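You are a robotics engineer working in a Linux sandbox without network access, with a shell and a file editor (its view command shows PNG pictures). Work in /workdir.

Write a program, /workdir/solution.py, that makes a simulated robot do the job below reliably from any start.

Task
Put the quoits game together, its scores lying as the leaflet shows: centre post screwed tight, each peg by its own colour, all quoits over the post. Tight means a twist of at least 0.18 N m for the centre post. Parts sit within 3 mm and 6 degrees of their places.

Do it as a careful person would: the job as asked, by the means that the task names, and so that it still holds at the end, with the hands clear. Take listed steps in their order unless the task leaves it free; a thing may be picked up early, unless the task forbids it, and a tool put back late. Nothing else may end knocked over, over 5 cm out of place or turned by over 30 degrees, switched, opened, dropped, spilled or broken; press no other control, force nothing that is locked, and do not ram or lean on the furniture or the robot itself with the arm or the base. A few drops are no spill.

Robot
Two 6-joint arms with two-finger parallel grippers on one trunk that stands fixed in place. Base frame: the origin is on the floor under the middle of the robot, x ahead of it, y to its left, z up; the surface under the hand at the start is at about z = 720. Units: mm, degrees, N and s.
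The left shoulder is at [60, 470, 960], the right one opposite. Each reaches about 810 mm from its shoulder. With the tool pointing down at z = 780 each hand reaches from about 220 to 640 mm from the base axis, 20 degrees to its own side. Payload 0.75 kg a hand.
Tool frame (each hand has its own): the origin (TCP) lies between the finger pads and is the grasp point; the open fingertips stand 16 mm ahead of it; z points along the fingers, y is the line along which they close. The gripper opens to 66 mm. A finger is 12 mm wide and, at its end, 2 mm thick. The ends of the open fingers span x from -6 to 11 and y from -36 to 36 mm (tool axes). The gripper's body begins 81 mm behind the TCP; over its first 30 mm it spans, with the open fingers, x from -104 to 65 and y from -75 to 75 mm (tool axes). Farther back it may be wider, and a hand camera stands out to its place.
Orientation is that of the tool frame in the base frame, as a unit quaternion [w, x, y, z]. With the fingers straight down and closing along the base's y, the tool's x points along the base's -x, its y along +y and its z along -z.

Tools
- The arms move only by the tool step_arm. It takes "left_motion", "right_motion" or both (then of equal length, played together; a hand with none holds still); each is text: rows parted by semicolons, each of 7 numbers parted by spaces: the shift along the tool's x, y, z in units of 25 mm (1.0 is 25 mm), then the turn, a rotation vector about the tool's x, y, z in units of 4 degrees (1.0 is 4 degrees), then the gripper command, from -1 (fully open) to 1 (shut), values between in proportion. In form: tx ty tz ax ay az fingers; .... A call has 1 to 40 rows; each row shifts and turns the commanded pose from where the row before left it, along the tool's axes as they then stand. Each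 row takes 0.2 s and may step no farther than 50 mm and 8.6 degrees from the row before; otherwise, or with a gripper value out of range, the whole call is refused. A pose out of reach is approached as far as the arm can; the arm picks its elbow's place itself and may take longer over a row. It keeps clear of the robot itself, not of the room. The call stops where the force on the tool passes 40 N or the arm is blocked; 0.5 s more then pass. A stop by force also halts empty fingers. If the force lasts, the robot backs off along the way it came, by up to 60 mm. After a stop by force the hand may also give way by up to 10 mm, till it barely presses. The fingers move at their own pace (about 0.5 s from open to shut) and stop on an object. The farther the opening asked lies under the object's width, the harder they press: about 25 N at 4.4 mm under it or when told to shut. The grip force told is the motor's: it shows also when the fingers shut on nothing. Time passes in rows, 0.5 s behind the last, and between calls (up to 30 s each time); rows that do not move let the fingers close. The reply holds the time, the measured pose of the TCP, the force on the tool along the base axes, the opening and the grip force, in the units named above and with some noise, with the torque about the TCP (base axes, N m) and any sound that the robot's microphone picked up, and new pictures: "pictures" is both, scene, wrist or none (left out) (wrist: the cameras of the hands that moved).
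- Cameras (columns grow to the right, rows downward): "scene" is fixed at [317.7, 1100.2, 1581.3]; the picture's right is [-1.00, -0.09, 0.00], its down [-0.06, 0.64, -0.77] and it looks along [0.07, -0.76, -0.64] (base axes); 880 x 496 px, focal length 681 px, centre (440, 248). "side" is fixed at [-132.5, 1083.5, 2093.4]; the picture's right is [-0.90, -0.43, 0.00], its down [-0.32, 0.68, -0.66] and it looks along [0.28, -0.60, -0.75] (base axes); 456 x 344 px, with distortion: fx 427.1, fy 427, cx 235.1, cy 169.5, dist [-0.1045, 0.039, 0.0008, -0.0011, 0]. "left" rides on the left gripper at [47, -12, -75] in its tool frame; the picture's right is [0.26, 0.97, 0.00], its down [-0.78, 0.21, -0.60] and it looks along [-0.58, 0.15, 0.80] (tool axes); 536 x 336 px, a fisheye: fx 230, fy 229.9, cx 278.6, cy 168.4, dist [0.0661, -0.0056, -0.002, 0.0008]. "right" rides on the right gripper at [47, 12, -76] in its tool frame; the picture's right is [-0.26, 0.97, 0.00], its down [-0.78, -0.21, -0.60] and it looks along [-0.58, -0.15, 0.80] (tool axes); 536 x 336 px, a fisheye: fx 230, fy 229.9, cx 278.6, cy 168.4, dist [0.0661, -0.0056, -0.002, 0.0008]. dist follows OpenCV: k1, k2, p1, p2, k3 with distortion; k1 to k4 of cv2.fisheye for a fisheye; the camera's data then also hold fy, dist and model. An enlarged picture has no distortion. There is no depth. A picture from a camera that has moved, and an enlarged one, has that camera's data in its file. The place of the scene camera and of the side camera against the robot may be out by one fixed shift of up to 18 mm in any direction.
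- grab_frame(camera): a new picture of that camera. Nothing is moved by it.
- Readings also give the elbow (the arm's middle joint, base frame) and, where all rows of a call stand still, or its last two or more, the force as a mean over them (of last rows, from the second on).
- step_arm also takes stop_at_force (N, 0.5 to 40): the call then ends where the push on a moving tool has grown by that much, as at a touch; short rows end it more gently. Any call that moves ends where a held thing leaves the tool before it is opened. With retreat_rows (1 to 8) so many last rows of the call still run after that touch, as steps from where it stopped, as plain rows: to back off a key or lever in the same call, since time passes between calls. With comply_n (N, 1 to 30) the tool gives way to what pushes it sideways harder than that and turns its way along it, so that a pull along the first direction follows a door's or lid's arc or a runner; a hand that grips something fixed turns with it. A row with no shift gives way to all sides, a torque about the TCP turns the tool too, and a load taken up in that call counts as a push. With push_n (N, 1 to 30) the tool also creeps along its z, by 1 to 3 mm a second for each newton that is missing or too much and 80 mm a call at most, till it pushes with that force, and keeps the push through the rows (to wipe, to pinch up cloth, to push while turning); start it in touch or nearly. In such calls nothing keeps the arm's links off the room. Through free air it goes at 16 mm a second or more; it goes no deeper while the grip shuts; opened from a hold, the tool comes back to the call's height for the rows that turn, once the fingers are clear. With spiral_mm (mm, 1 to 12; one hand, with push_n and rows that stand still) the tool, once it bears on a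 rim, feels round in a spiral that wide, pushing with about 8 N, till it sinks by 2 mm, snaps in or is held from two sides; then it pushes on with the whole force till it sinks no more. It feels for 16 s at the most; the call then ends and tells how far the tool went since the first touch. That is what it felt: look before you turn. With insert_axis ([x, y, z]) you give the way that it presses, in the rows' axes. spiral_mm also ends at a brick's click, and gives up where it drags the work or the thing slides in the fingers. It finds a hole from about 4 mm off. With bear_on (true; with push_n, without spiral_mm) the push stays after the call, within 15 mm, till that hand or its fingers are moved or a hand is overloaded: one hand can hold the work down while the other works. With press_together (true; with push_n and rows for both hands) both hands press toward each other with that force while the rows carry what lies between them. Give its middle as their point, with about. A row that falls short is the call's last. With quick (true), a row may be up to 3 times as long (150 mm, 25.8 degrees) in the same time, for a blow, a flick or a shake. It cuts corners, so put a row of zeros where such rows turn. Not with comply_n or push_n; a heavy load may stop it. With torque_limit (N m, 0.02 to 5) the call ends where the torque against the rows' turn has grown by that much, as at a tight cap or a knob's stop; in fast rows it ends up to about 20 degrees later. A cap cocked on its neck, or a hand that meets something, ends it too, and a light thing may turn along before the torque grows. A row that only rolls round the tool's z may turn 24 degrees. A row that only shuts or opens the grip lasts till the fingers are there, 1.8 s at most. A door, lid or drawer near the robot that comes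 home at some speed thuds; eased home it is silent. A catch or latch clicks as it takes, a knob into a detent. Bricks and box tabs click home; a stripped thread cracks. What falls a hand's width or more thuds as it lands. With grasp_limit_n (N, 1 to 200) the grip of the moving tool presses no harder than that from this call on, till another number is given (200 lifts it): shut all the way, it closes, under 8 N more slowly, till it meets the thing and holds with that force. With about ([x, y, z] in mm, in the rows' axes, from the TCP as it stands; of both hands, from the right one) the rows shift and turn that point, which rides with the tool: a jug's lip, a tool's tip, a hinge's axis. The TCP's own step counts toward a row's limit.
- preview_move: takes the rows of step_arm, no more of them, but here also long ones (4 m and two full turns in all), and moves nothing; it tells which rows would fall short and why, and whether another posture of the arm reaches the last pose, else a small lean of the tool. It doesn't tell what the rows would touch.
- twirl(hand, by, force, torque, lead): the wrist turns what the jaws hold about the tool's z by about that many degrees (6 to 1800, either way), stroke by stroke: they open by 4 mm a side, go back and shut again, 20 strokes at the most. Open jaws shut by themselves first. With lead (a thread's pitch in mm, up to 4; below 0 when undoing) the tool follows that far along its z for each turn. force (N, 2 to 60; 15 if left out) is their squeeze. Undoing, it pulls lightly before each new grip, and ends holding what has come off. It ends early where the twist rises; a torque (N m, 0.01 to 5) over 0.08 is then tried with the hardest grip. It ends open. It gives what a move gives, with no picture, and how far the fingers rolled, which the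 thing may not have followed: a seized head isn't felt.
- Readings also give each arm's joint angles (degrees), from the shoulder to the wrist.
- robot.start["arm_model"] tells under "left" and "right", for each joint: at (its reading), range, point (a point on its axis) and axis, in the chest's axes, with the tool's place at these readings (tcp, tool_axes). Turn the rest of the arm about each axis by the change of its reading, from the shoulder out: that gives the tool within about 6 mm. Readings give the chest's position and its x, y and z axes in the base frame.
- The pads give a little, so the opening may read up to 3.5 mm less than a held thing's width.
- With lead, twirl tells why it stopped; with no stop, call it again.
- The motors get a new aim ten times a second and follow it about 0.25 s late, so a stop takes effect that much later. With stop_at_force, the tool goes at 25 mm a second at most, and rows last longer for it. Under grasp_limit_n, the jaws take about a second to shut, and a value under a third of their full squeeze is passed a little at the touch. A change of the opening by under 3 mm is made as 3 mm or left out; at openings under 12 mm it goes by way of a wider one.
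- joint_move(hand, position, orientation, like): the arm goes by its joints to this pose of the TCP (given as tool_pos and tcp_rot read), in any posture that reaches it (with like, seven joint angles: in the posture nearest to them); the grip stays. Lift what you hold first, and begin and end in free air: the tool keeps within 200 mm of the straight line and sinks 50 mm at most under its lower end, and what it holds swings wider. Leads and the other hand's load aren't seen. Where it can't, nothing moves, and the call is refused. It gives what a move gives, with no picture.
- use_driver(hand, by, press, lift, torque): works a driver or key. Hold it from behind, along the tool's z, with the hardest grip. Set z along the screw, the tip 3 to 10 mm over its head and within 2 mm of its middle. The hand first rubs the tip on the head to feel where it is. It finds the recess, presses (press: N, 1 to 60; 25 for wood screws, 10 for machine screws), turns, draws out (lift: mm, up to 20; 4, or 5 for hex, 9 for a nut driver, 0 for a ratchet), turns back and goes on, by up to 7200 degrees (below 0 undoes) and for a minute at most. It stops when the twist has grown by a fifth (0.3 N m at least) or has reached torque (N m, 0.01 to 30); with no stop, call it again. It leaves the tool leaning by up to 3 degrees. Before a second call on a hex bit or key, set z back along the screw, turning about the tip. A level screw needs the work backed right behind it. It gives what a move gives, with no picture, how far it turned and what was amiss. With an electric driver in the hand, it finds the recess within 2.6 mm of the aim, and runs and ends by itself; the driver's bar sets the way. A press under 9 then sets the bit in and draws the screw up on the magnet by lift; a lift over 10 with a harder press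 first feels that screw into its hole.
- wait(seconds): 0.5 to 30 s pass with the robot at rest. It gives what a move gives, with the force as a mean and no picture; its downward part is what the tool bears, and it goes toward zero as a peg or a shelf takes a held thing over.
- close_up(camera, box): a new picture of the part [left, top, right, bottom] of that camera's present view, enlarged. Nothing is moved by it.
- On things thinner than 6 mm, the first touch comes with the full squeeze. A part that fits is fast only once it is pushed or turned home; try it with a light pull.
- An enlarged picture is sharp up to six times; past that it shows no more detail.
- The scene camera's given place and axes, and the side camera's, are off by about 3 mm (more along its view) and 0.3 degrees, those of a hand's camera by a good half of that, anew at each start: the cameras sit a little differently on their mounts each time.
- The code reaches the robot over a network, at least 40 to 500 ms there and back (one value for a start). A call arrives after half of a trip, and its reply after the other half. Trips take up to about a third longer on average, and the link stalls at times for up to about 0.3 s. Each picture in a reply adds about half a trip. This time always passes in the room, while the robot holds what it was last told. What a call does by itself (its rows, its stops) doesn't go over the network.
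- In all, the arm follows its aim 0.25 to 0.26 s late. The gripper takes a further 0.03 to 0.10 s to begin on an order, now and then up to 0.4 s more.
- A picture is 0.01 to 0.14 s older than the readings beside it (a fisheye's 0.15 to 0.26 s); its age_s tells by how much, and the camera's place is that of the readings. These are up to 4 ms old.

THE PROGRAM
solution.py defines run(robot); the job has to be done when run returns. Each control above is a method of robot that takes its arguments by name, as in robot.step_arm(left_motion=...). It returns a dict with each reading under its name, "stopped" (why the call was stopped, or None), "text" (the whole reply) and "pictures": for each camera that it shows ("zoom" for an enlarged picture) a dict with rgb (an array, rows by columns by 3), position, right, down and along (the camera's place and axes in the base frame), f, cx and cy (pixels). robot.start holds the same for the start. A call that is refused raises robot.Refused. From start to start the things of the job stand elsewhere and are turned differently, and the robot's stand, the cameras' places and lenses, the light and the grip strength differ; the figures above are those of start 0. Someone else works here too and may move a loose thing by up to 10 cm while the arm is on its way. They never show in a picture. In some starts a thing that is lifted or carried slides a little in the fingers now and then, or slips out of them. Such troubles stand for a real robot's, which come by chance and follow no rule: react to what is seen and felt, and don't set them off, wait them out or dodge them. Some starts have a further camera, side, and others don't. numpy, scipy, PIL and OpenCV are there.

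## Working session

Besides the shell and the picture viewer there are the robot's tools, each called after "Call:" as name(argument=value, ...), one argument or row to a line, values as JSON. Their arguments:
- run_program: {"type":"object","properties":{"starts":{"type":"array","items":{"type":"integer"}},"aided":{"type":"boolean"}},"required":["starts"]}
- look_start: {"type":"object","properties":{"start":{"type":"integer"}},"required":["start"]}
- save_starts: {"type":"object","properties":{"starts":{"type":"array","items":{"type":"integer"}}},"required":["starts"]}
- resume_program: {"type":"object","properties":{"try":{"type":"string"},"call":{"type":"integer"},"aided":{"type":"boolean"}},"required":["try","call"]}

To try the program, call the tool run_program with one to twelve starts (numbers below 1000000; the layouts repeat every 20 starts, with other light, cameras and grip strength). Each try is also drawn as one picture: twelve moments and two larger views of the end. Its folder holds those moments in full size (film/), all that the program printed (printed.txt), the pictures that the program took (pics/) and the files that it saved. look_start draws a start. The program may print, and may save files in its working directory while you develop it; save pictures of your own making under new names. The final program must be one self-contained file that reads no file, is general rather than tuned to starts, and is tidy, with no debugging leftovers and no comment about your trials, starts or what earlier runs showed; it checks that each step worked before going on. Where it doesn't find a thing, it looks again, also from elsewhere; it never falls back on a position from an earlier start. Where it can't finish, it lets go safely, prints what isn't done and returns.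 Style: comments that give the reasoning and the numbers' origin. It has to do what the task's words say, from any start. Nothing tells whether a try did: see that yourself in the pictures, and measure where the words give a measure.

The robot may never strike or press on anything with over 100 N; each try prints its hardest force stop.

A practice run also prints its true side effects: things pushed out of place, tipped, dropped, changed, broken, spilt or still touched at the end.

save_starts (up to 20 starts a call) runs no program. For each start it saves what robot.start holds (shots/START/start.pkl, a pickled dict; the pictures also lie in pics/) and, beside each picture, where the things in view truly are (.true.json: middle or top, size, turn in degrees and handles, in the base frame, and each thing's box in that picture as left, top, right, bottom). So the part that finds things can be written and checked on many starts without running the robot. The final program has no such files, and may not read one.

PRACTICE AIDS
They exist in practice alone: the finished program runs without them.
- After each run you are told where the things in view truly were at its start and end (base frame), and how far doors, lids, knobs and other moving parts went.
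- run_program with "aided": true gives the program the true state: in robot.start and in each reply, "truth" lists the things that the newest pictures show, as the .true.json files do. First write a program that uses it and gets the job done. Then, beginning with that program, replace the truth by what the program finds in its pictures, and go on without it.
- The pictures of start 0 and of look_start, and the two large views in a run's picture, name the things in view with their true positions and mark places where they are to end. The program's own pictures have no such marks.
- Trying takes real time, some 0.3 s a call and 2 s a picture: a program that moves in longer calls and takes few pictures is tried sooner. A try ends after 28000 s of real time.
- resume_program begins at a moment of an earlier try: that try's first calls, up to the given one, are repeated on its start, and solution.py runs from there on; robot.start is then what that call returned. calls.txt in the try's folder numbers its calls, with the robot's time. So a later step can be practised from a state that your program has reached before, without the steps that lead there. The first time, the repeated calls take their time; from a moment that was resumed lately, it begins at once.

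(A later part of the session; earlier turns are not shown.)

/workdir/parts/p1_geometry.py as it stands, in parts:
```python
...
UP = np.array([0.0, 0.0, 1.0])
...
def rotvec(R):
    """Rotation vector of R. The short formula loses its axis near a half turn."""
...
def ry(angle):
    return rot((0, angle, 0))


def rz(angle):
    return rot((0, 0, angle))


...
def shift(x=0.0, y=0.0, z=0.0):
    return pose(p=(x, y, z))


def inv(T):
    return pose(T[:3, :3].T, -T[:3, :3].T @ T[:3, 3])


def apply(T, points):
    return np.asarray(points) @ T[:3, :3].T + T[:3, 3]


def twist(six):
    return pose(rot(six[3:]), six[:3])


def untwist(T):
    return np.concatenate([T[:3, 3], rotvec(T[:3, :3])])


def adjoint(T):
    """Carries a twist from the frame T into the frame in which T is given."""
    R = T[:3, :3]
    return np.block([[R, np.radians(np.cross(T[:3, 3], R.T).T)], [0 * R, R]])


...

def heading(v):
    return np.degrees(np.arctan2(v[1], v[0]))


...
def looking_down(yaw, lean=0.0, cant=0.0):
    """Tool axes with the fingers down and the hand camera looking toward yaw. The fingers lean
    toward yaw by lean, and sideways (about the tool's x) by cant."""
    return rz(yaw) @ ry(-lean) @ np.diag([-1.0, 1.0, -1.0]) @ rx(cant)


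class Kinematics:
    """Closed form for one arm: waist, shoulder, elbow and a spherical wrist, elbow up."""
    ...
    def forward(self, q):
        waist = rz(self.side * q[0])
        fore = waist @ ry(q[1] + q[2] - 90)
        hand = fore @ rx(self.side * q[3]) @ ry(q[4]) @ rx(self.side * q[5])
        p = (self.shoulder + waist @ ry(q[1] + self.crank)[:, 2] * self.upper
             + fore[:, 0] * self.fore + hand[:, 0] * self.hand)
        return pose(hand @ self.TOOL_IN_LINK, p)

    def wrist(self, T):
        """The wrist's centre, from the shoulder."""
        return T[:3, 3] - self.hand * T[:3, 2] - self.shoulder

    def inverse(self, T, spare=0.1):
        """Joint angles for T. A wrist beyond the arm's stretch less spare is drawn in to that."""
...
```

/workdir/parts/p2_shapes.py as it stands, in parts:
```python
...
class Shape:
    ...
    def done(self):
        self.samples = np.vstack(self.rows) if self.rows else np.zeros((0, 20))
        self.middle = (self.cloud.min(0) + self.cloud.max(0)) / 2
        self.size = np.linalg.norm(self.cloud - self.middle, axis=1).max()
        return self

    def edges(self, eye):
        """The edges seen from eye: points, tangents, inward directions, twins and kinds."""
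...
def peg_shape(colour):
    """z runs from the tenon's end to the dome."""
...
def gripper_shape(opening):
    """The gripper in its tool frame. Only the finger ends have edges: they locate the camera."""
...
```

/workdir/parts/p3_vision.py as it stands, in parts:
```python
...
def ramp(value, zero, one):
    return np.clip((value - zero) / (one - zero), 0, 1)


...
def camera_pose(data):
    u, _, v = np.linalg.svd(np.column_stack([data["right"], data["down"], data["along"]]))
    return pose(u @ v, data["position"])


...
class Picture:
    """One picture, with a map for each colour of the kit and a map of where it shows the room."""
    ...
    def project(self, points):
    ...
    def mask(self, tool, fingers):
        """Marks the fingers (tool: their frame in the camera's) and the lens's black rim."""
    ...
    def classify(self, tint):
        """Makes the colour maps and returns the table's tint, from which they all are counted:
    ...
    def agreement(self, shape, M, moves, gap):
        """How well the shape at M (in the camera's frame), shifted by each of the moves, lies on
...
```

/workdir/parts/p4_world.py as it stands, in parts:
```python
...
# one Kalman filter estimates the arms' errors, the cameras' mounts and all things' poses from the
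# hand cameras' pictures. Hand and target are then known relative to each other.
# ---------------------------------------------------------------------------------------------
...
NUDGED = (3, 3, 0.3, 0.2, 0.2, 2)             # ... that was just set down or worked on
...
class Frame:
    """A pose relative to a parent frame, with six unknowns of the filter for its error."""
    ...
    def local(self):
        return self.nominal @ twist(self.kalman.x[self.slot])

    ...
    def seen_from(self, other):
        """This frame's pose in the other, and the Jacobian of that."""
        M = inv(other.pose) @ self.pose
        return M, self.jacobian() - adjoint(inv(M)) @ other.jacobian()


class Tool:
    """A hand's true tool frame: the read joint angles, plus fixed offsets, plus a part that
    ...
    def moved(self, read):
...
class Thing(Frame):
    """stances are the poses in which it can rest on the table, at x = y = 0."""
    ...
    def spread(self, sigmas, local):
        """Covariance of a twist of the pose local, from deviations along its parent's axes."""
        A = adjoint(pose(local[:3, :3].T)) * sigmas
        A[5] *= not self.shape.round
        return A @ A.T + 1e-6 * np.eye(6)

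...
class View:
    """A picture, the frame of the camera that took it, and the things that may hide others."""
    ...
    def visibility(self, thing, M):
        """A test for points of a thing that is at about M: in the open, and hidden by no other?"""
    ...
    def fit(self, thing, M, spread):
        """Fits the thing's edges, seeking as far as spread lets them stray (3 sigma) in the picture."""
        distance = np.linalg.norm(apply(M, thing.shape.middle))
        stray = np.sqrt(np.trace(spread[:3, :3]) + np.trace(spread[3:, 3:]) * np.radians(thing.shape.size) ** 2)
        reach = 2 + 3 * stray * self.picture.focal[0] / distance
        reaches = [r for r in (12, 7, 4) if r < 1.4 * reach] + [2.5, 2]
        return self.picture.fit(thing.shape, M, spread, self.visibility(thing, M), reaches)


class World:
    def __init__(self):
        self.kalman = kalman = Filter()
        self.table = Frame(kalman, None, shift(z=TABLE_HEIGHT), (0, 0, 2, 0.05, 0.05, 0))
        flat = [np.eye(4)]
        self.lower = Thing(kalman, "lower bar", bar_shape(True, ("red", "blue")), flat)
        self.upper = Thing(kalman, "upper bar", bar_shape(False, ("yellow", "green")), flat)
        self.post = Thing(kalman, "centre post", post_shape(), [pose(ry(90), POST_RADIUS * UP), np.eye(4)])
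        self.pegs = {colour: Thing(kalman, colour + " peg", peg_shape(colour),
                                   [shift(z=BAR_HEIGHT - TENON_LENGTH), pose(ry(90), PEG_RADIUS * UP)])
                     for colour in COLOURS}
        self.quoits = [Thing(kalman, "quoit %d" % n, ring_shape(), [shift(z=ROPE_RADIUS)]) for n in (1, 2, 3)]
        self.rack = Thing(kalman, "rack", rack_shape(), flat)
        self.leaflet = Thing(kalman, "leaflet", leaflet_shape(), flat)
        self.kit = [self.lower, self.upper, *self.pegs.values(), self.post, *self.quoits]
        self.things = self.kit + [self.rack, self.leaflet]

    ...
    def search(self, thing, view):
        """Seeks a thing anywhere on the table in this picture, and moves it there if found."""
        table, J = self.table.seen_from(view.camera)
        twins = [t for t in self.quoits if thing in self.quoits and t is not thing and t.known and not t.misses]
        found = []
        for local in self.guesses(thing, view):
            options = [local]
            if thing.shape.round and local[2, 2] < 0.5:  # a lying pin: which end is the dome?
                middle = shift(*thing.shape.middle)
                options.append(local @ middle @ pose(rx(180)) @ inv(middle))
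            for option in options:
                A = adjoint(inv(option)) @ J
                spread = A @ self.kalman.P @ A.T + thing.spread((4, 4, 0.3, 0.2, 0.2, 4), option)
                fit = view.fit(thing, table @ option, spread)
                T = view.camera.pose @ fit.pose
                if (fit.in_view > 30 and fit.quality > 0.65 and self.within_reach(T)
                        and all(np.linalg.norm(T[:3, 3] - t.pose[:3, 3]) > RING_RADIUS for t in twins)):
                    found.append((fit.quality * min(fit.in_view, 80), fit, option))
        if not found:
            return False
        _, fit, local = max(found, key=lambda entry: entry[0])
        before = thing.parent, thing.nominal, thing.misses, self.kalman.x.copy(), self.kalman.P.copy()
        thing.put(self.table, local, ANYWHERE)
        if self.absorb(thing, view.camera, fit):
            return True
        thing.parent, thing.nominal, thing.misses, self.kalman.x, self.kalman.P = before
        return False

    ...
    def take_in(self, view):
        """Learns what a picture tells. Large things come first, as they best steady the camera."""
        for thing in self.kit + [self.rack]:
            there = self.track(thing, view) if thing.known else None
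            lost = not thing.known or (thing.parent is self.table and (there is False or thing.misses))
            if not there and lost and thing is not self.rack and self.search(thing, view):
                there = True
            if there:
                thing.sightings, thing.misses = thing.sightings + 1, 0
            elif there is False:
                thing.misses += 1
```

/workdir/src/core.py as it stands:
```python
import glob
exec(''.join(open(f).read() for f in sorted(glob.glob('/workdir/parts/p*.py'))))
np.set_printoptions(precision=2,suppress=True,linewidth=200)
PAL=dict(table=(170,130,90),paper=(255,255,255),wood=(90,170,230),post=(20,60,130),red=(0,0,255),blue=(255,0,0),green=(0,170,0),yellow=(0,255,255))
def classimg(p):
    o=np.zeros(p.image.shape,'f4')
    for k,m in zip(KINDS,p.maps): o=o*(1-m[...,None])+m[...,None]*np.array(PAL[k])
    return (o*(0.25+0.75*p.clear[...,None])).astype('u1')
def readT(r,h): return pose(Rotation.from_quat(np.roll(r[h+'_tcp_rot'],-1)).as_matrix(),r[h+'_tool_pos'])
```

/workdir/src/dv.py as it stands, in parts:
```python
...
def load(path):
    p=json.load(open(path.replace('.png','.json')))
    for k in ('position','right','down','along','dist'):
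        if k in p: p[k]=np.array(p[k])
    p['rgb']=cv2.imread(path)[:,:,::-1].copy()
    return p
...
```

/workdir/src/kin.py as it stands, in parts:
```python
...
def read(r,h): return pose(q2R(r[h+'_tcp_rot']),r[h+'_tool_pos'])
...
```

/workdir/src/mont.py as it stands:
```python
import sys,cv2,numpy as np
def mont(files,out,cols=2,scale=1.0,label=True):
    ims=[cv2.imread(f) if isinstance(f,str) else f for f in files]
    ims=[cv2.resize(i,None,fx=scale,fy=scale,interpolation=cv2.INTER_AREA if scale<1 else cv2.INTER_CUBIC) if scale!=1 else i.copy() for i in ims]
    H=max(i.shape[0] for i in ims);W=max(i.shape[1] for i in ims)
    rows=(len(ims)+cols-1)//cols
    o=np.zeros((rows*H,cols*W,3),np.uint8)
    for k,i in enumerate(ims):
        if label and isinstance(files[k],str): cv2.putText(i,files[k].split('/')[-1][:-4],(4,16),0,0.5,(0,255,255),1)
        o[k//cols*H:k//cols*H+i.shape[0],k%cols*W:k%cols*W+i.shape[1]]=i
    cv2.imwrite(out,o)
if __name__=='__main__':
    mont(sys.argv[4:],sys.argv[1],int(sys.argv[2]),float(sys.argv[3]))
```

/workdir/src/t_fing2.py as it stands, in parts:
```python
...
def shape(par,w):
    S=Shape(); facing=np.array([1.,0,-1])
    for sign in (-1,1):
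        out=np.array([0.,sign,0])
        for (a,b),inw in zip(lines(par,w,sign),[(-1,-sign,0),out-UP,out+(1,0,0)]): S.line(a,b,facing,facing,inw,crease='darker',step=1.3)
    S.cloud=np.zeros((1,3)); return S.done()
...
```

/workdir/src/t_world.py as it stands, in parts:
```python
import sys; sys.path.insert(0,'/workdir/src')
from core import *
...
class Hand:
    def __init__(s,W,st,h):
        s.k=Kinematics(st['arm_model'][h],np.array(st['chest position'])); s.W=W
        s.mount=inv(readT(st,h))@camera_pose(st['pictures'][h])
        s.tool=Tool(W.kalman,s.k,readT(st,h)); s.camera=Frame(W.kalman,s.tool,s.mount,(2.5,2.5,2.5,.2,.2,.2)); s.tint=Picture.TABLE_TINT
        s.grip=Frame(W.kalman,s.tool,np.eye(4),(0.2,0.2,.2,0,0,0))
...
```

View /workdir/v/a.png

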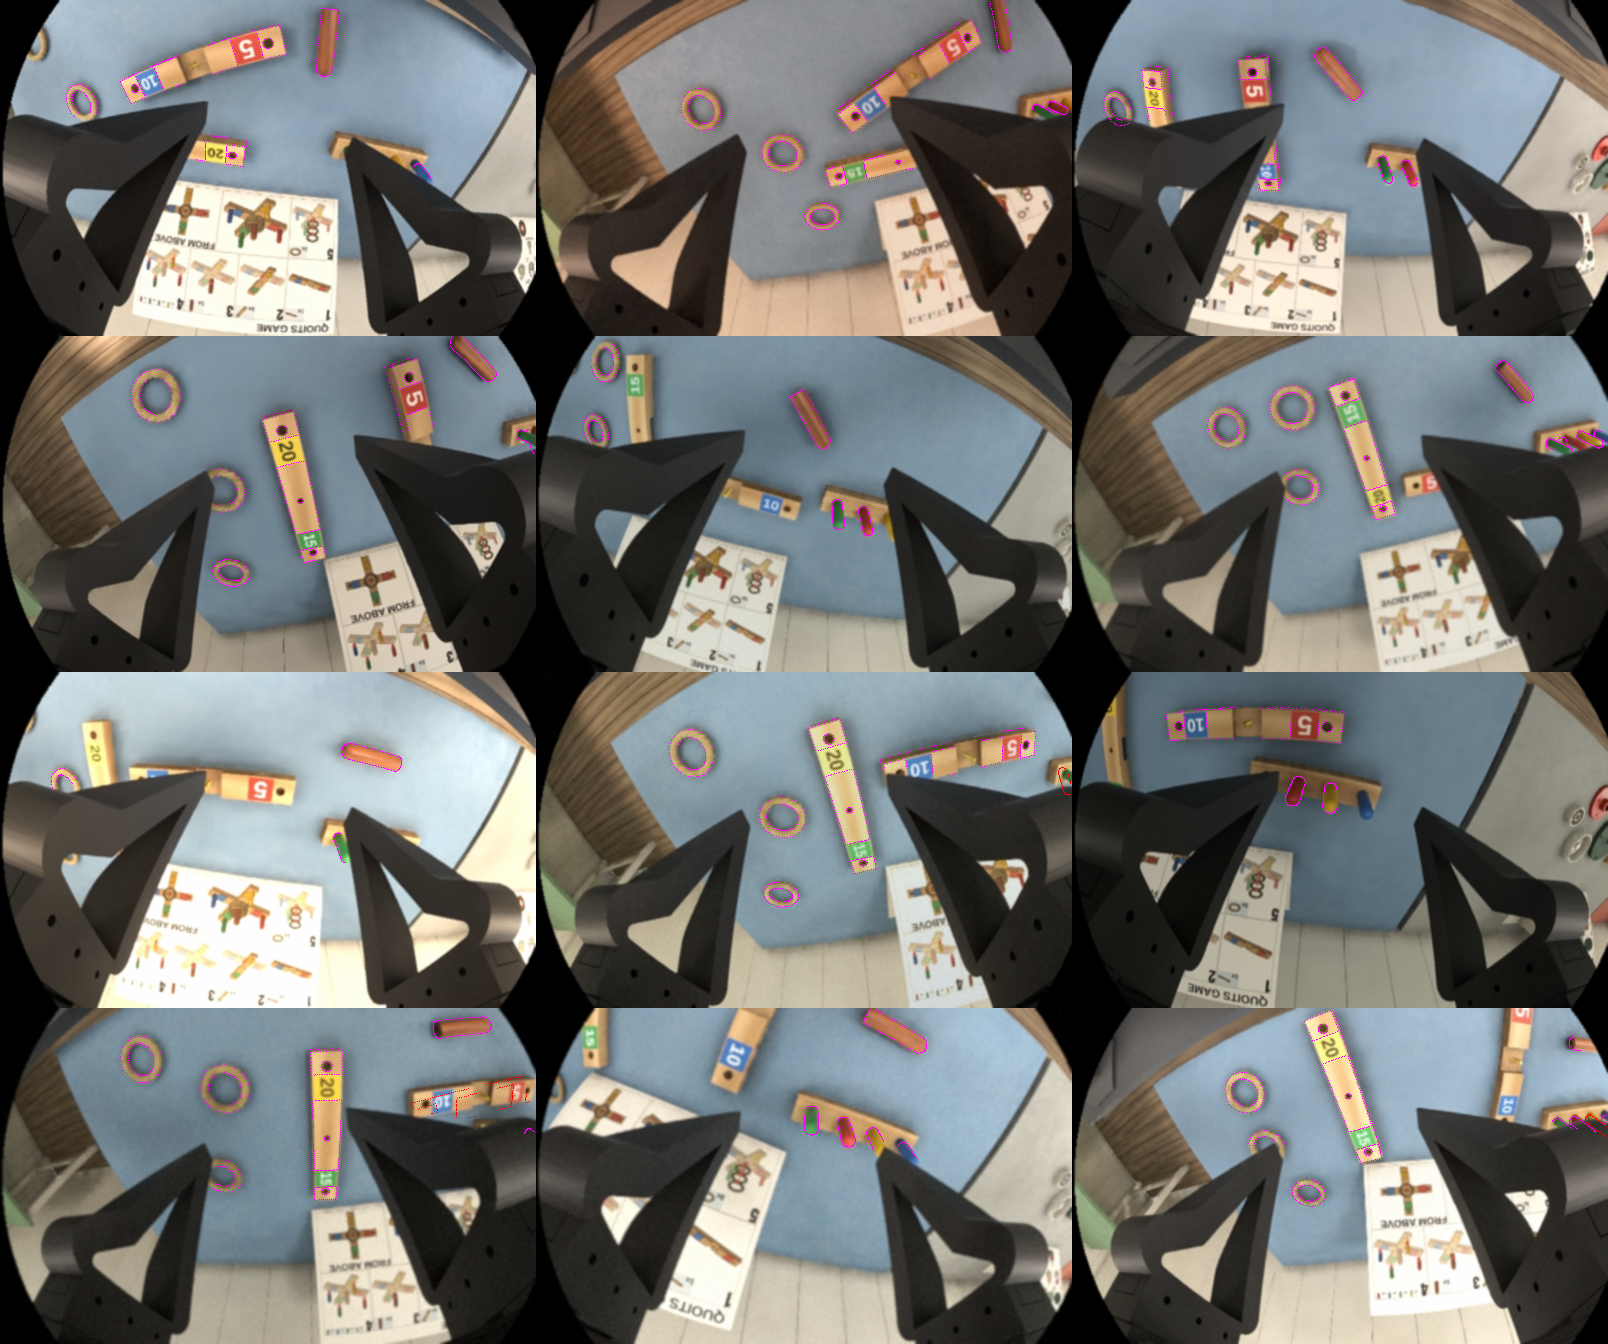

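```bash
cd /workdir && python - <<'E'
s=open('parts/p4_world.py').read()
s=s.replace("""        A = adjoint(pose(local[:3, :3].T)) * sigmas
""","""        held = isinstance(self.parent, Tool)  # then it turns about the TCP, else about itself
        A = adjoint(inv(local) if held else pose(local[:3, :3].T)) * sigmas
""")
s=s.replace("""[pose(ry(90), POST_RADIUS * UP), np.eye(4)])""","""[pose(ry(90), POST_RADIUS * UP)])""")
s=s.replace("""        self.pegs = {colour: Thing(kalman, colour + " peg", peg_shape(colour),
                                   [shift(z=BAR_HEIGHT - TENON_LENGTH), pose(ry(90), PEG_RADIUS * UP)])
                     for colour in COLOURS}
""","""        in_rack = shift(z=BAR_HEIGHT - TENON_LENGTH)
        self.pegs = {c: Thing(kalman, c + " peg", peg_shape(c), [in_rack]) for c in COLOURS}
""")
s=s.replace("""        _, fit, local = max(found, key=lambda entry: entry[0])
""","""        _, fit, local = max(found, key=lambda entry: entry[0])
        if thing.known and not thing.shape.round and self.absorb(thing, view.camera, fit):
            return True  # it was the camera's place that was off
""")
s=s.replace("""            elif there is False:
                thing.misses += 1
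""","""            elif there is False:
                thing.misses += 1
        for one, other in itertools.combinations(self.quoits, 2):
            if one.parent is other.parent is self.table and distance(one.pose, other.pose) < RING_RADIUS:
                other.parent = None  # the same quoit, found twice

    def fit_rack(self, views):
        \"\"\"The rack lies centred under its row of pegs.\"\"\"
        feet = np.array([peg.local[:3, 3] for peg in self.pegs.values()]) * (1, 1, 0)
        row = np.linalg.svd(feet - feet.mean(0))[2][0]
        self.rack.put(self.table, pose(rz(heading(row)), feet.mean(0)), NUDGED)

    def fit_leaflet(self, views):
        \"\"\"Finds the leaflet, which faces the robot from behind the kit: first on a coarse grid,
        then on finer ones. views holds pairs of a picture and its camera's pose.\"\"\"
        best, spans = np.array([640.0, 100.0, 0.0]), np.array([240.0, 420.0, 24.0])
        for step in (12.0, 4.0, 1.5):
            xs, ys, yaws = (np.arange(-span, span + 1e-6, size) + middle for middle, span, size
                            in zip(best, spans, (step, step, step / 3)))
            moves = np.array(list(itertools.product(xs, ys, [0])))
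            scores = np.array([sum(picture.agreement(self.leaflet.shape, inv(eye) @ self.table.pose @ pose(rz(yaw)),
                                                     moves @ eye[:3, :3], step + 2) for picture, eye in views)
                               for yaw in yaws])
            turn, move = np.unravel_index(scores.argmax(), scores.shape)
            best, spans = np.array([*moves[move, :2], yaws[turn]]), 1.5 * np.array([step, step, step / 3])
        self.leaflet.put(self.table, pose(rz(best[2]), (*best[:2], 0)), NUDGED)
        return scores.max() / len(views)

    def clearance(self, points, ignore=()):
        \"\"\"Least distance of the points from the known things, counted up to 60 mm.\"\"\"
        least = 60.0
        for thing in self.things:
            if thing.known and thing not in ignore:
                near = apply(inv(thing.pose), points)
                near = near[np.linalg.norm(near - thing.shape.middle, axis=1) < thing.shape.size + least]
                for planes in thing.shape.solids if len(near) else ():
                    least = min(least, (near @ planes[:, :3].T + planes[:, 3]).max(1).min())
        return least
""")
s=s.replace("        distance = np.linalg.norm(apply(M, thing.shape.middle))\n","").replace("self.picture.focal[0] / distance","self.picture.focal[0] / np.linalg.norm(apply(M, thing.shape.middle))")
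s=s.replace("np.linalg.norm(T[:3, 3] - t.pose[:3, 3]) > RING_RADIUS","distance(T, t.pose) > RING_RADIUS")
s=s.replace("def fit_rack(self, views)","def fit_rack(self)")
open('parts/p4_world.py','w').write(s)
s=open('parts/p1_geometry.py').read()
s=s.replace("""def heading(v):""","""def distance(A, B):
    return np.linalg.norm(A[:3, 3] - B[:3, 3])


def heading(v):""")
# faster rotation
open('parts/p1_geometry.py','w').write(s)
E
cat > parts/p5_arm.py <<'E'
# ---------------------------------------------------------------------------------------------
# One arm: moving it to true poses, gripping, and looking with its camera.
# ---------------------------------------------------------------------------------------------

class Setback(Exception):
    """A step did not go as planned; look again and start it anew."""


class Arm:
    PLATFORM_X, PLATFORM_Z = 184.0, 860.0  # the controller keeps the gripper out of this corner
    # Friction holds a joint until its command has gone back by up to 1.6 degrees.
    BACK_OFF = np.array([1.3, 2.2, 2.2, 1.8, 1.2, 2.2])

    def __init__(self, robot, world, hand):
        start = robot.start
        self.robot, self.world, self.hand = robot, world, hand
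        self.kinematics = Kinematics(start["arm_model"][hand], np.array(start["chest position"]))
        self.command = self.read_pose(start)
        self.synced = True             # is self.command exactly what the controller holds?
        self.lag = np.zeros(6)         # commanded less read joint angles: sag and friction
        self.sense = np.zeros(6)       # the way each joint last went
        self.opening = self.width = FULL_OPENING  # as ordered, and as read
        self.tint, self.parked = Picture.TABLE_TINT, False
        self.mount = inv(self.command) @ camera_pose(start["pictures"][hand])
        self.tool = Tool(world.kalman, self.kinematics, self.command)
        self.camera = Frame(world.kalman, self.tool, self.mount, (2.5, 2.5, 2.5, 0.2, 0.2, 0.2))
        self.fingers = Frame(world.kalman, self.tool, np.eye(4), np.zeros(6))

    def read_pose(self, reply):
        return pose(Rotation.from_quat(np.roll(reply[self.hand + "_tcp_rot"], -1)).as_matrix(),
                    reply[self.hand + "_tool_pos"])

    @property
    def pose(self):
        return self.tool.pose

    @property
    def held(self):
        return next((thing for thing in self.world.kit if thing.parent is self.tool), None)

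    # Looking

    def find_fingers(self, data):
        """The camera sits a few mm off its nominal mount; the fingertips in its picture tell how."""
        picture = Picture(data)
        picture.classify(self.tint)
        M, J = self.fingers.seen_from(self.camera)
        fit = picture.fit(gripper_shape(round(self.width)), M, J @ self.world.kalman.P @ J.T + 0.01 * np.eye(6),
                          lambda points, _: np.ones(len(points), bool), (9, 4, 2, 2))
        return fit.quality > 0.7 and self.world.absorb(self.fingers, self.camera, fit)

    def look(self, data=None):
        data = data or self.robot.grab_frame(camera=self.hand)["pictures"][self.hand]
        self.tool.moved(camera_pose(data) @ inv(self.mount))
        picture = Picture(data)
        picture.mask(inv(self.camera.local), gripper_shape(round(self.width)).solids[:2])
        self.tint = picture.classify(self.tint)
        view = View(picture, self.camera, self.world.things)
        self.world.take_in(view)
        return view

    # Calls to the robot

    def note(self, reply):
        self.reply, self.width, self.parked = reply, reply[self.hand + "_width"], False
        self.tool.moved(self.read_pose(reply))
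        return reply

    def lose_command(self):
        """After a stop or a yielding move the controller's aim is only known to be near the tool."""
        self.command, self.synced = self.kinematics.forward(self.tool.q + self.lag), False
        self.sense[:] = 0

    def play(self, path, **options):
        """Runs commanded joint angles as rows. Returns why the robot stopped early, or None."""
        grip = 1 - 2 * self.opening / FULL_OPENING
        for first in range(0, len(path), 40):
            rows = []
            for q in path[first:first + 40]:
                T = self.kinematics.forward(q)
                rows.append(" ".join("%.5f" % v for v in (*untwist(inv(self.command) @ T) / np.repeat([25, 4], 3), grip)))
                self.command = T
            reply = self.note(self.robot.step_arm(**{self.hand + "_motion": "; ".join(rows)}, **options))
            if reply["stopped"] or "push_n" in options:
                self.lose_command()
            if reply["stopped"]:
                return reply["stopped"]
        return None

    def run(self, path):
        """A move through free air."""
        before = self.tool.q
        stopped = self.play(path)
        if stopped:
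            raise Setback("the %s arm stopped: %s" % (self.hand, stopped))
        went = self.tool.q - before
        self.sense = np.where(abs(went) > 0.15, np.sign(went), self.sense)

    @property
    def aim(self):
        return self.kinematics.inverse(self.command)

    def sync(self):
        """A joint move to where the hand is makes the controller's aim known again."""
        if not self.synced:
            quaternion = np.roll(Rotation.from_matrix(self.command[:3, :3]).as_quat(), 1)
            self.note(self.robot.joint_move(hand=self.hand, position=self.command[:3, 3].tolist(),
                                            orientation=quaternion.tolist(), like=np.insert(self.aim, 2, 0).tolist()))
            self.synced, self.lag = True, self.aim - self.tool.q

    def set_fingers(self, opening, **options):
        self.opening = opening
        self.play([self.aim] * 4, **options)

    # Paths, as lists of true joint angles

    def joints(self, T):
        return self.kinematics.inverse(T, spare=4.0)

    def steps(self, A, B, stride):
        """Rows needed from A to B: stride mm each, and turns well within the 8.6 degrees allowed."""
        return int(max(distance(A, B) / stride, np.linalg.norm(rotvec(A[:3, :3].T @ B[:3, :3])) / 6)) + 1

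    def line(self, A, B, stride):
        n, move = self.steps(A, B, stride), untwist(inv(A) @ B)
        return [self.joints(A @ twist(move * k / n)) for k in range(1, n + 1)]

    def arc(self, a, b, stride):
        """Straight in joint space, which keeps off the joints' limits."""
        poses = [self.kinematics.forward(q) for q in np.linspace(a, b, 9)]
        fine = max(self.steps(A, B, stride) for A, B in zip(poses, poses[1:]))
        return list(np.linspace(a, b, 8 * fine + 1)[1:]) if fine > 1 else list(
            np.linspace(a, b, sum(self.steps(A, B, stride) for A, B in zip(poses[::4], poses[4::4])) + 2)[1:])

    def commands(self, path):
        return [q - self.tool.error + self.lag for q in path]

    def cloud(self, opening, load=None):
        """Points on the gripper and on its load (a thing and its pose), in the tool frame."""
        points = gripper_shape(round(opening)).cloud
        return np.vstack([points, apply(load[1], load[0].shape.cloud)]) if load else points

    def reaches(self, T, reserve=8.0):
        """Can the arm take this pose, with some mm and degrees in reserve for corrections?"""
        k = self.kinematics
        if not 170 < np.linalg.norm(k.wrist(T)) < k.stretch - reserve:
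            return False
        q = k.inverse(T) - self.tool.error
        if (q < k.low + reserve).any() or (q > k.high - reserve).any() or q[4] < 15:  # a straight wrist is singular
            return False
        return self.off_platform(q, reserve / 2)

    def off_platform(self, read, margin):
        points = apply(self.kinematics.forward(read), gripper_shape(FULL_OPENING).cloud)
        return not ((points[:, 0] < self.PLATFORM_X + margin) & (points[:, 2] < self.PLATFORM_Z + margin)).any()

    def room(self, path, points):
        """Least clearance along a path, from the things, the table and the platform."""
        least, table = 60.0, self.world.table.pose[2, 3]
        for q in path:
            if not self.off_platform(q - self.tool.error, 0):
                return -1.0
            there = apply(self.kinematics.forward(q), points)
            least = min(least, there[:, 2].min() - table, self.world.clearance(there, [self.held]))
        return least

    def travel(self, goal, opening=None):
        """Goes up, across and down to the goal, as low as leaves 25 mm of room on the way across."""
        held, start = self.held, self.pose
        points = self.cloud(max(self.width, opening or 0), held and (held, held.local))
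        routes = []
        for height in (0, 840, 880, 920, 960, 1000, 1050):
            A, B = (shift(z=max(0, height - T[2, 3])) @ T for T in (start, goal))
            rise, fall = self.line(start, A, 20), self.line(B, goal, 20)
            a, b = self.joints(A), self.joints(B)
            # The second choice folds the arm in on the way, to get round the leaflet.
            for via in ((), ((a + b) / 2 + (0, -25, 30, 0, 0, 0),)):
                corners = [a, *via, b]
                across = [q for one, other in zip(corners, corners[1:]) for q in self.arc(one, other, 32)]
                room = self.room([a] + across, points)
                routes.append((room, rise, across, fall))
                if room > 25:
                    break
            if room > 25:
                break
        room, rise, across, fall = max(routes, key=lambda route: route[0])
        if room < 5:
            raise Setback("no clear way for the %s arm" % self.hand)
        if not self.synced or opening is not None:
            self.run(self.commands(rise))
            self.sync()
            self.opening = self.opening if opening is None else opening
            rise = []
        # A repeated row at each corner lets the arm, which trails by a row, get there.
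        self.run(self.commands(rise + rise[-1:] + across + across[-1:] + fall + fall[-1:]))
        self.lag = self.aim - self.tool.q

    def error(self, goal, point):
        """How far the tool is from the goal: mm at a point of the tool frame, and degrees."""
        T = self.pose
        return apply(goal, point) - apply(T, point), rotvec(goal[:3, :3] @ T[:3, :3].T)

    def settle(self, goal, point, tolerance):
        """Brings the tool to goal(), looking anew each time. Every joint arrives going the way it
        will go in the descent that follows, so that its friction is already taken up."""
        for _ in range(7):
            T = goal()
            wanted = self.joints(T) - self.tool.error
            way = np.where(self.joints(shift(z=-20) @ T) > self.joints(T), 1.0, -1.0)
            short = wanted - self.tool.q
            offset, turn = self.error(T, point)
            if (np.linalg.norm(offset * (1, 1, 0.4)) < tolerance and np.linalg.norm(turn) < 0.2 + tolerance / 2
                    and (self.sense == way).all()):
                break
            if np.linalg.norm(offset) > 30 or np.linalg.norm(turn) > 12:
                raise Setback("the target is no longer under the hand")
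            anew = (self.sense != way) | (short * way < -0.06)
            aim = self.aim + short
            back = aim - way * self.BACK_OFF * anew
            start = [(self.aim + back) / 2, back, back, (back + aim) / 2] if anew.any() else []
            self.run(start + [aim, aim])
            self.sense, self.lag = way, self.aim - self.tool.q
            self.look()
        return np.linalg.norm(self.error(goal(), point)[0][:2])

    def slide(self, goal, stride=8.0, **options):
        """A short straight move from where the tool is, with the lag it has now."""
        path = self.commands(self.line(self.pose, goal, stride))
        return self.play(path + path[-1:], **options)
E
cat > parts/p6_plan.py <<'E'
# ---------------------------------------------------------------------------------------------
# Choosing an arm, a grip and a place.
# ---------------------------------------------------------------------------------------------

PAD = np.array([2.5, 0.0, 8.0])  # middle of the part of the fingers that bears, in the tool frame

# tool: the tool's pose in the thing's frame. opening: of the fingers before and after the hold.
Grip = collections.namedtuple("Grip", "cost tool opening")
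Move = collections.namedtuple("Move", "arm grip place")


def low_grip(point, yaw, lean, floor):
    """A tool pose with its pads over the point and its lowest corner at the height floor."""
    R = looking_down(yaw, lean)
    tips = [(x, 0, FINGERTIP) for x in FINGER_AT_TIP[:2]]
    return pose(R, (*(point - R @ PAD)[:2], floor - (tips @ R.T)[:, 2].min()))


def lean_cost(lean):
    return (lean / 15) ** 2


class Planner:
    def __init__(self, world, arms):
        self.world, self.arms = world, arms
        self.area = None   # edges of the part of the table that is known to be there
        self.site = None   # the lower bar's pose in the finished game, in the table's frame

    def grips(self, thing, T, purpose):
        """Ways to hold the thing when it is at T, the most sure-footed first."""
        world, floor, options = self.world, self.world.table.pose[2, 3], []
        if thing in (world.lower, world.upper):
            # 44 mm from the middle the fingers just clear the other bar; for a mere carry the
            # upper bar is best held at its balance point.
            spots = (-44, 44, -60, 60) if purpose == "fit" else (-36, 36, -60, 60, *[0] * (thing is world.upper))
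            for spot, flip, lean in itertools.product(spots, (0, 180), (0, 12, -12, 24, -24, 36)):
                tool = low_grip(apply(T, (spot, 0, 0)), heading(T[:, 0]) + flip, lean, floor + 5)
                options.append((lean_cost(lean) + (spot / 30) ** 2, tool, 62))
        elif thing in world.quoits:
            for around, flip, lean in itertools.product(range(0, 360, 20), (90, -90), (0, 15, -15, 30, -30, 40)):
                tool = low_grip(T[:3, 3] + RING_RADIUS * rz(around)[:, 0], around + flip, lean, floor + 1.5)
                options.append((lean_cost(lean), tool, 30))
        else:
            radius, length = (POST_RADIUS, POST_LENGTH) if thing is world.post else (PEG_RADIUS, PEG_LENGTH)
            if T[2, 2] > 0.7:
                leans = (0,) if purpose == "screw" else (0, 10, -10, 20, 30)
                for yaw, lean in itertools.product(range(0, 360, 15), leans):
                    R = looking_down(yaw, lean)
                    tool = pose(R, apply(T, (length - radius - 16) * UP) - R @ PAD)
                    options.append((lean_cost(lean), tool, 2 * radius + 18))
            else:
                # To stand a pin up, the hand leans toward its foot and ends leaning the other way.
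                ways = ([(180, 40), (180, 30), (0, -28), (180, 20), (0, -20)] if purpose == "stand"
                        else itertools.product((0, 180), (0, 15, -15, 30)))
                spot = length - radius - 16 if purpose == "stand" else length / 2
                for flip, lean in ways:
                    tool = low_grip(apply(T, spot * UP), heading(T[:, 2]) + flip, lean, floor + 3)
                    options.append((lean_cost(45 * (purpose == "stand") - abs(lean)), tool, 2 * radius + 22))
        return sorted((Grip(cost, inv(T) @ tool, opening) for cost, tool, opening in options), key=lambda g: g.cost)

    def strain(self, arm, T, opening, ignore, hover):
        """A cost for working at the tool pose T and hover mm above it; None where it can't be done."""
        if not (arm.reaches(T) and arm.reaches(shift(z=hover) @ T, 4.0)):
            return None
        points = apply(T, arm.cloud(opening))
        body = points[apply(inv(T), points)[:, 2] < -40]
        room = min(self.world.clearance(np.vstack([points, points + hover * UP]), ignore),
                   body[:, 2].min() - self.world.table.pose[2, 3])
        if room < 4:
            return None
        k = arm.kinematics
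        q = k.inverse(T)
        # A stretched arm is stiff along itself and sags; a wound-up wrist has no roll to spare.
        return (3 * ramp(room, 20, 4) + 3 * ramp(np.linalg.norm(k.wrist(T)), k.stretch - 50, k.stretch - 8)
                + (q[5] / 150) ** 2 + 2 * ramp(q[4], 40, 15))

    def direct(self, thing, T, places, purpose, ignore=(), arms=None):
        """The best single move of a thing at T to one of the places, and its cost."""
        best = np.inf, None
        for grip, arm in itertools.product(self.grips(thing, T, purpose), arms or self.arms):
            if grip.cost >= best[0]:
                break
            spots = [place for place in places if arm.in_range(place @ grip.tool)]
            pick = self.strain(arm, T @ grip.tool, grip.opening, [thing], 35) if spots else None
            for place in spots if pick is not None and grip.cost + pick < best[0] else ():
                put = self.strain(arm, place @ grip.tool, grip.opening, [thing, *ignore], 45)
                if put is not None and grip.cost + pick + put < best[0]:
                    best = grip.cost + pick + put, Move(arm, grip, place)
        return best
E
python - <<'E'
s=open('/workdir/parts/p5_arm.py').read()
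s=s.replace('''    def reaches(self, T, reserve=8.0):
        """Can the arm take this pose, with some mm and degrees in reserve for corrections?"""
        k = self.kinematics
        if not 170 < np.linalg.norm(k.wrist(T)) < k.stretch - reserve:
            return False
''','''    def in_range(self, T, reserve=8.0):
        return 170 < np.linalg.norm(self.kinematics.wrist(T)) < self.kinematics.stretch - reserve

    def reaches(self, T, reserve=8.0):
        """Can the arm take this pose, with some mm and degrees in reserve for corrections?"""
        k = self.kinematics
        if not self.in_range(T, reserve):
            return False
''')
open('/workdir/parts/p5_arm.py','w').write(s)
E
cat > src/dev.py <<'E'
# development hooks: overlays, logs
import sys; sys.path.insert(0,'/workdir/src')
import core, pickle, os, time
from core import *
def overlay(W,view,S=1.5):
    p=view.picture; im=cv2.resize(p.image[...,::-1].astype('u1'),None,fx=S,fy=S,interpolation=cv2.INTER_CUBIC)
    for t in W.things:
        if t.known:
            M=inv(view.camera.pose)@t.pose; pts=t.shape.edges(inv(M)[:3,3])[0]; px=p.project(apply(M,pts)); v=view.visibility(t,M)(pts,px)
            for u in px[v]: cv2.circle(im,tuple(((u+.5)*S).astype(int)),0,(0,0,255) if t.misses else (255,0,255),-1)
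    return im
class Rec:
    """wraps the robot, records calls and replies"""
    def __init__(s,robot): s.r=robot; s.start=robot.start; s.Refused=robot.Refused; s.log=[('start',{},robot.start)]; s.truth=robot.start.get('truth'); s.n=0
    def __getattr__(s,name):
        def f(**k):
            s.n+=1
            try: r=getattr(s.r,name)(**k)
            except s.Refused as e: s.log.append((name,k,('refused',str(e)))); raise
            s.log.append((name,k,r)); s.truth=r.get('truth') or s.truth; s.clock=r.get('clock',0) or s.__dict__.get('clock',0); return r
        return f
    def save(s):
        for _,_,r in s.log:
            if isinstance(r,dict):
                for p in (r.get('pictures') or {}).values():
                    if isinstance(p['rgb'],np.ndarray): p['rgb']=cv2.imencode('.png',p['rgb'])[1].tobytes()
        pickle.dump(s.log,open('log.pkl','wb'))
def loadlog(f):
    L=pickle.load(open(f,'rb'))
    for _,_,r in L:
        if isinstance(r,dict):
            for p in (r.get('pictures') or {}).values(): p['rgb']=cv2.imdecode(np.frombuffer(p['rgb'],'u1'),1)
    return L
class Replay:
    class Refused(Exception): pass
    class End(BaseException): pass
    def __init__(s,f): s.log=loadlog(f); s.start=s.log[0][2]; s.n=0
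    def __getattr__(s,name):
        def f(**k):
            s.n+=1
            if s.n>=len(s.log) or s.log[s.n][0]!=name: print('replay ends at',s.n,name); raise Replay.End()
            r=s.log[s.n][2]
            if isinstance(r,tuple): raise s.Refused(r[1])
            return r
        return f
LOG=None; SHOTS=True
def dbg(*a):
    global LOG
    if LOG is None: LOG=open('dbg.txt','w')
    print(*[round(float(x),2) if isinstance(x,(float,np.floating)) else x for x in a],file=LOG); LOG.flush()
core.dbg=dbg
_look=Arm.look; _track=World.track; _search=World.search; _fit=View.fit; _absorb=World.absorb
notes=[]; last={}
def fit(s,t,M,sp):
    f=_fit(s,t,M,sp); last['f']=f; last['gate']=''; return f
def absorb(s,t,c,f):
    r=_absorb(s,t,c,f); last['gate']='' if r else 'GATE'; return r
def nm(t): return t.name[:3] if t.name[0]!='q' else 'q'+t.name[-1]
def track(s,t,v):
    r=_track(s,t,v); f=last['f']
    if f.in_view>=24: notes.append('%s:%d/%.2f%s%s'%(nm(t),f.in_view,f.quality,last['gate'],{True:'',False:'!',None:'?'}[r]))
    return r
def search(s,t,v):
    r=_search(s,t,v)
    if r: notes.append('FOUND-%s%s'%(nm(t),apply(t.pose,t.shape.middle).round()))
    return r
def look(s,data=None):
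    notes.clear(); v=_look(s,data); n=s.robot.n
    tag='%03d%s'%(n,s.hand[0]); dbg('  look',tag,*notes)
    if SHOTS: os.makedirs('ov',exist_ok=True); cv2.imwrite('ov/%s.jpg'%tag,overlay(s.world,v),[1,88])
    return v
Arm.look=look; World.track=track; World.search=search; View.fit=fit; World.absorb=absorb
_err=Arm.error
def error(s,g,p):
    o,t=_err(s,g,p); dbg('  err',o,t); return o,t
Arm.error=error
def compare(W,rob):
    for t in W.things:
        if t.known and rob.truth:
            c=apply(t.pose,t.shape.middle); key=t.name.split()[0]
            c2=[u for u in rob.truth if key in u['name'] and ('peg' in u['name'])==('peg' in t.name)]
            if c2:
                u=min(c2,key=lambda u:np.linalg.norm(c-u['centre'])); dbg('   cmp',t.name,c.round(1),'true',u['centre'],'yaw %.1f'%heading(t.pose[:,0]),u['yaw'],u['tilt'])
E
cat > solution.py <<'E'
import sys; sys.path.insert(0,'/workdir/src')
from dev import *
def run(robot):
    rob=Rec(robot)
    try: go(rob)
    finally: rob.save()
def go(rob):
    W=World(); arms=[Arm(rob,W,h) for h in ('left','right')]; L,R=arms
    views=[]
    for a in arms:
        dbg('fingers',a.find_fingers(rob.start['pictures'][a.hand]))
        views.append((a.look(rob.start['pictures'][a.hand]).picture,a.camera.pose))
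    for a,sg in ((R,-1),(L,1)):
        for x,y,yaw,lean in ((330,100,0,-12),(370,120,-20*sg,22),(370,330,0,22),(330,340,20*sg,-12),(300,540,0,0)):
            a.travel(pose(looking_down(yaw,lean),(x,sg*y,1000)))
            views.append((a.look().picture,a.camera.pose))
    print([t.name for t in W.kit if not t.known])
    t0=time.time(); print(W.fit_leaflet(views[2:]),time.time()-t0,W.leaflet.pose[:3,3],heading(W.leaflet.pose[:,0]))
    W.fit_rack(); L.look()
    compare(W,rob)
    for a in arms: dbg(a.tool.error,untwist(inv(a.mount)@a.camera.local))
E
```

```text
(no output)
```

Call:
run_program(
  starts=[0,12],
  aided=true,
)

```text
start 0: the program ran to its end; ended at 38 s after 21 calls; force stops 0; side effects: none; picture: runs/006_start0/film.png
truly, at the start (base frame, mm): lower cross bar middle [369.0, 209.0, 739.0], turned 39.0 degrees; upper cross bar middle [477.0, -68.0, 732.0], turned 92.0 degrees; red quoit peg middle [531.0, 349.0, 772.0], turned -91.0 degrees; blue quoit peg middle [532.0, 453.0, 772.0], turned -91.0 degrees; green quoit peg middle [530.0, 297.0, 772.0], turned -91.0 degrees; yellow quoit peg middle [531.0, 401.0, 772.0], turned -91.0 degrees; rope quoit middle [300.0, -295.0, 727.0], turned -121.0 degrees; rope quoit middle [420.0, -275.0, 727.0], turned -90.0 degrees; rope quoit middle [560.0, -363.0, 727.0], turned 111.0 degrees; centre post middle [328.0, 406.0, 733.0], turned 123.0 degrees
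truly, at the end (base frame, mm): lower cross bar middle [369.0, 209.0, 739.0], turned 39.0 degrees; upper cross bar middle [477.0, -68.0, 732.0], turned 92.0 degrees; red quoit peg middle [531.0, 349.0, 772.0], turned -91.0 degrees; blue quoit peg middle [532.0, 453.0, 772.0], turned -91.0 degrees; green quoit peg middle [530.0, 297.0, 772.0], turned -91.0 degrees; yellow quoit peg middle [531.0, 401.0, 772.0], turned -91.0 degrees; rope quoit middle [300.0, -295.0, 727.0], turned -121.0 degrees; rope quoit middle [420.0, -275.0, 727.0], turned -90.0 degrees; rope quoit middle [560.0, -363.0, 727.0], turned 111.0 degrees; centre post middle [328.0, 406.0, 733.0], turned 123.0 degrees
[]
0.12336164712905884 0.5441582202911377 [709.   488.   719.33] 18.999998403940584

start 12: the program ran to its end; ended at 37 s after 21 calls; force stops 0; side effects: none; picture: runs/006_start12/film.png
truly, at the start (base frame, mm): lower cross bar middle [447.0, 28.0, 739.0], turned -84.0 degrees; upper cross bar middle [507.0, -174.0, 732.0], turned 5.0 degrees; red quoit peg middle [490.0, 323.0, 772.0], turned -85.0 degrees; blue quoit peg middle [482.0, 427.0, 772.0], turned -85.0 degrees; green quoit peg middle [494.0, 272.0, 772.0], turned -85.0 degrees; yellow quoit peg middle [486.0, 375.0, 772.0], turned -85.0 degrees; rope quoit middle [355.0, -401.0, 727.0], turned 86.0 degrees; rope quoit middle [506.0, -289.0, 727.0], turned -72.0 degrees; rope quoit middle [699.0, -355.0, 727.0], turned -119.0 degrees; centre post middle [340.0, 274.0, 733.0], turned 94.0 degrees
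truly, at the end (base frame, mm): lower cross bar middle [447.0, 28.0, 739.0], turned -84.0 degrees; upper cross bar middle [507.0, -174.0, 732.0], turned 5.0 degrees; red quoit peg middle [490.0, 323.0, 772.0], turned -85.0 degrees; blue quoit peg middle [482.0, 427.0, 772.0], turned -85.0 degrees; green quoit peg middle [494.0, 272.0, 772.0], turned -85.0 degrees; yellow quoit peg middle [486.0, 375.0, 772.0], turned -85.0 degrees; rope quoit middle [355.0, -401.0, 727.0], turned 86.0 degrees; rope quoit middle [506.0, -289.0, 727.0], turned -72.0 degrees; rope quoit middle [699.0, -355.0, 727.0], turned -119.0 degrees; centre post middle [340.0, 274.0, 733.0], turned 94.0 degrees
[]
0.11972762793302535 0.579702615737915 [ 768.  -265.   718.3] -26.83333318900529
```

```bash
cd /workdir && cat runs/006_start0/dbg.txt; tail -22 runs/006_start12/dbg.txt; python src/mont.py v/a.png 3 0.75 $(ls runs/006_start0/ov/*.jpg | tail -11)
```

```text
fingers True
  look 000l FOUND-low[372. 198. 739.] FOUND-upp[513. -83. 732.] FOUND-red[512. 357. 772.] FOUND-gre[513. 307. 772.] FOUND-yel[502. 411. 772.] FOUND-cen[296. 394. 733.] FOUND-q1[ 465. -281.  727.]
fingers True
  look 000r low:162/0.89 upp:228/0.96 yel:39/0.00? q1:99/0.87 FOUND-q2[ 334. -314.  727.]
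  look 002r low:211/0.78 upp:186/0.95 q1:57/0.91 q2:93/0.94 FOUND-q3[ 571. -360.  727.]
  look 004r low:131/0.77 upp:292/0.99 red:57/1.00 gre:55/0.87 yel:57/0.96 q1:100/0.99 q3:110/0.96
  look 006r upp:282/0.95 q1:60/1.00 q3:106/0.98
  look 008r upp:173/0.94 q1:30/1.00 q2:96/1.00 q3:106/0.93
  look 010r upp:136/0.53! q1:73/0.95 q2:96/0.97
  look 012l low:90/0.97 upp:64/0.98 gre:47/0.81 cen:120/0.95 q1:109/0.99 q2:73/0.99
  look 014l low:75/0.87 upp:281/0.88 red:92/1.00 FOUND-blu[523. 460. 772.] gre:92/1.00 yel:94/1.00 q1:114/0.86 q3:69/0.80
  look 016l low:90/0.92 upp:174/0.94 red:92/1.00 blu:92/0.86 gre:92/1.00 yel:92/1.00
  look 018l low:96/1.00 upp:152/0.90 red:92/1.00 blu:92/0.82 gre:30/1.00 yel:92/1.00 cen:103/1.00
  look 020l low:141/0.86 upp:106/0.77 blu:92/0.95 cen:120/1.00
  look 021l low:142/0.87 upp:106/0.74 blu:92/0.96 cen:120/1.00 rac:27/1.00
   cmp lower bar [365.9 208.6 737.9] true [369.0, 209.0, 739.0] yaw 39.9 39.0 0
   cmp upper bar [476.9 -67.5 730.6] true [477.0, -68.0, 732.0] yaw 92.2 92.0 0
   cmp red peg [527.4 351.3 771.3] true [531.0, 349.0, 772.0] yaw -0.0 -91.0 0
   cmp blue peg [527.2 456.2 771.5] true [532.0, 453.0, 772.0] yaw -0.0 -91.0 0
   cmp green peg [527.2 298.8 771.4] true [530.0, 297.0, 772.0] yaw -0.0 -91.0 0
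   cmp yellow peg [527.6 403.9 771.5] true [531.0, 401.0, 772.0] yaw -0.0 -91.0 0
   cmp centre post [321.7 406.6 732.3] true [328.0, 406.0, 733.0] yaw 6.5 123.0 90
   cmp quoit 1 [ 423.2 -276.7  726.2] true [420.0, -275.0, 727.0] yaw -0.0 -90.0 0
   cmp quoit 2 [ 303.2 -298.2  726. ] true [300.0, -295.0, 727.0] yaw -0.0 -121.0 0
   cmp quoit 3 [ 564.8 -363.7  726.4] true [560.0, -363.0, 727.0] yaw 0.0 111.0 0
[-1.57  0.77 -1.07  2.47  3.15 -5.9 ] [-0.4  -1.41 -1.59  0.14 -0.05 -0.12]
[ 1.35  0.77 -0.79 -3.94 -0.37  0.7 ] [ 2.47  1.04  0.84 -0.09 -0.12 -0.13]
  look 004r low:243/0.96 upp:157/0.95 FOUND-red[487. 328. 772.] gre:78/0.99 FOUND-yel[485. 380. 772.] cen:65/0.94 q1:106/0.97 q3:104/0.89
  look 006r low:111/0.89 upp:163/0.73 q1:106/0.94 q2:33/1.00 q3:114/0.96
  look 008r low:142/0.85 upp:90/0.65 q1:47/1.00 q2:102/0.99 q3:112/1.00
  look 010r low:120/0.73 upp:135/0.66 q2:106/0.97 q3:46/0.93
  look 012l low:129/0.90 upp:62/0.83 gre:73/1.00 cen:120/1.00
  look 014l low:254/0.89 upp:166/0.72 red:92/0.92 FOUND-blu[477. 432. 771.] gre:92/1.00 yel:92/0.88 q1:114/0.93 q2:38/1.00
  look 016l low:87/0.79 upp:121/0.67 red:92/1.00 blu:92/0.90 gre:92/1.00 yel:92/0.85 q3:65/0.55!
  look 018l low:165/0.72 red:92/1.00 blu:92/0.87 yel:92/1.00 cen:118/0.95
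  look 020l low:137/0.69 cen:116/1.00
  look 021l low:137/0.66 cen:116/1.00
   cmp lower bar [446.5  27.9 736.8] true [447.0, 28.0, 739.0] yaw -83.9 -84.0 0
   cmp upper bar [ 506.5 -174.8  729.7] true [507.0, -174.0, 732.0] yaw 4.8 5.0 0
   cmp red peg [490.6 324.  770. ] true [490.0, 323.0, 772.0] yaw -0.0 -85.0 0
   cmp blue peg [482.4 428.2 770.1] true [482.0, 427.0, 772.0] yaw 0.0 -85.0 0
   cmp green peg [494.7 271.9 770.2] true [494.0, 272.0, 772.0] yaw -0.0 -85.0 0
   cmp yellow peg [486.4 376.1 770.5] true [486.0, 375.0, 772.0] yaw 0.0 -85.0 0
   cmp centre post [339.5 274.3 731.4] true [340.0, 274.0, 733.0] yaw -80.9 94.0 90
   cmp quoit 1 [ 506.3 -290.   725.4] true [506.0, -289.0, 727.0] yaw 0.0 -72.0 0
   cmp quoit 2 [ 354.9 -402.4  725.5] true [355.0, -401.0, 727.0] yaw 0.0 86.0 0
   cmp quoit 3 [ 700.3 -357.   725.5] true [699.0, -355.0, 727.0] yaw -0.0 -119.0 0
[-0.33  0.3  -0.29  0.1   0.31 -0.94] [ 1.03  0.47 -0.31  0.04  0.    0.03]
[ 0.12  0.48 -0.35 -1.04  0.46 -1.45] [-0.35 -0.4   0.92  0.11 -0.01  0.06]
```

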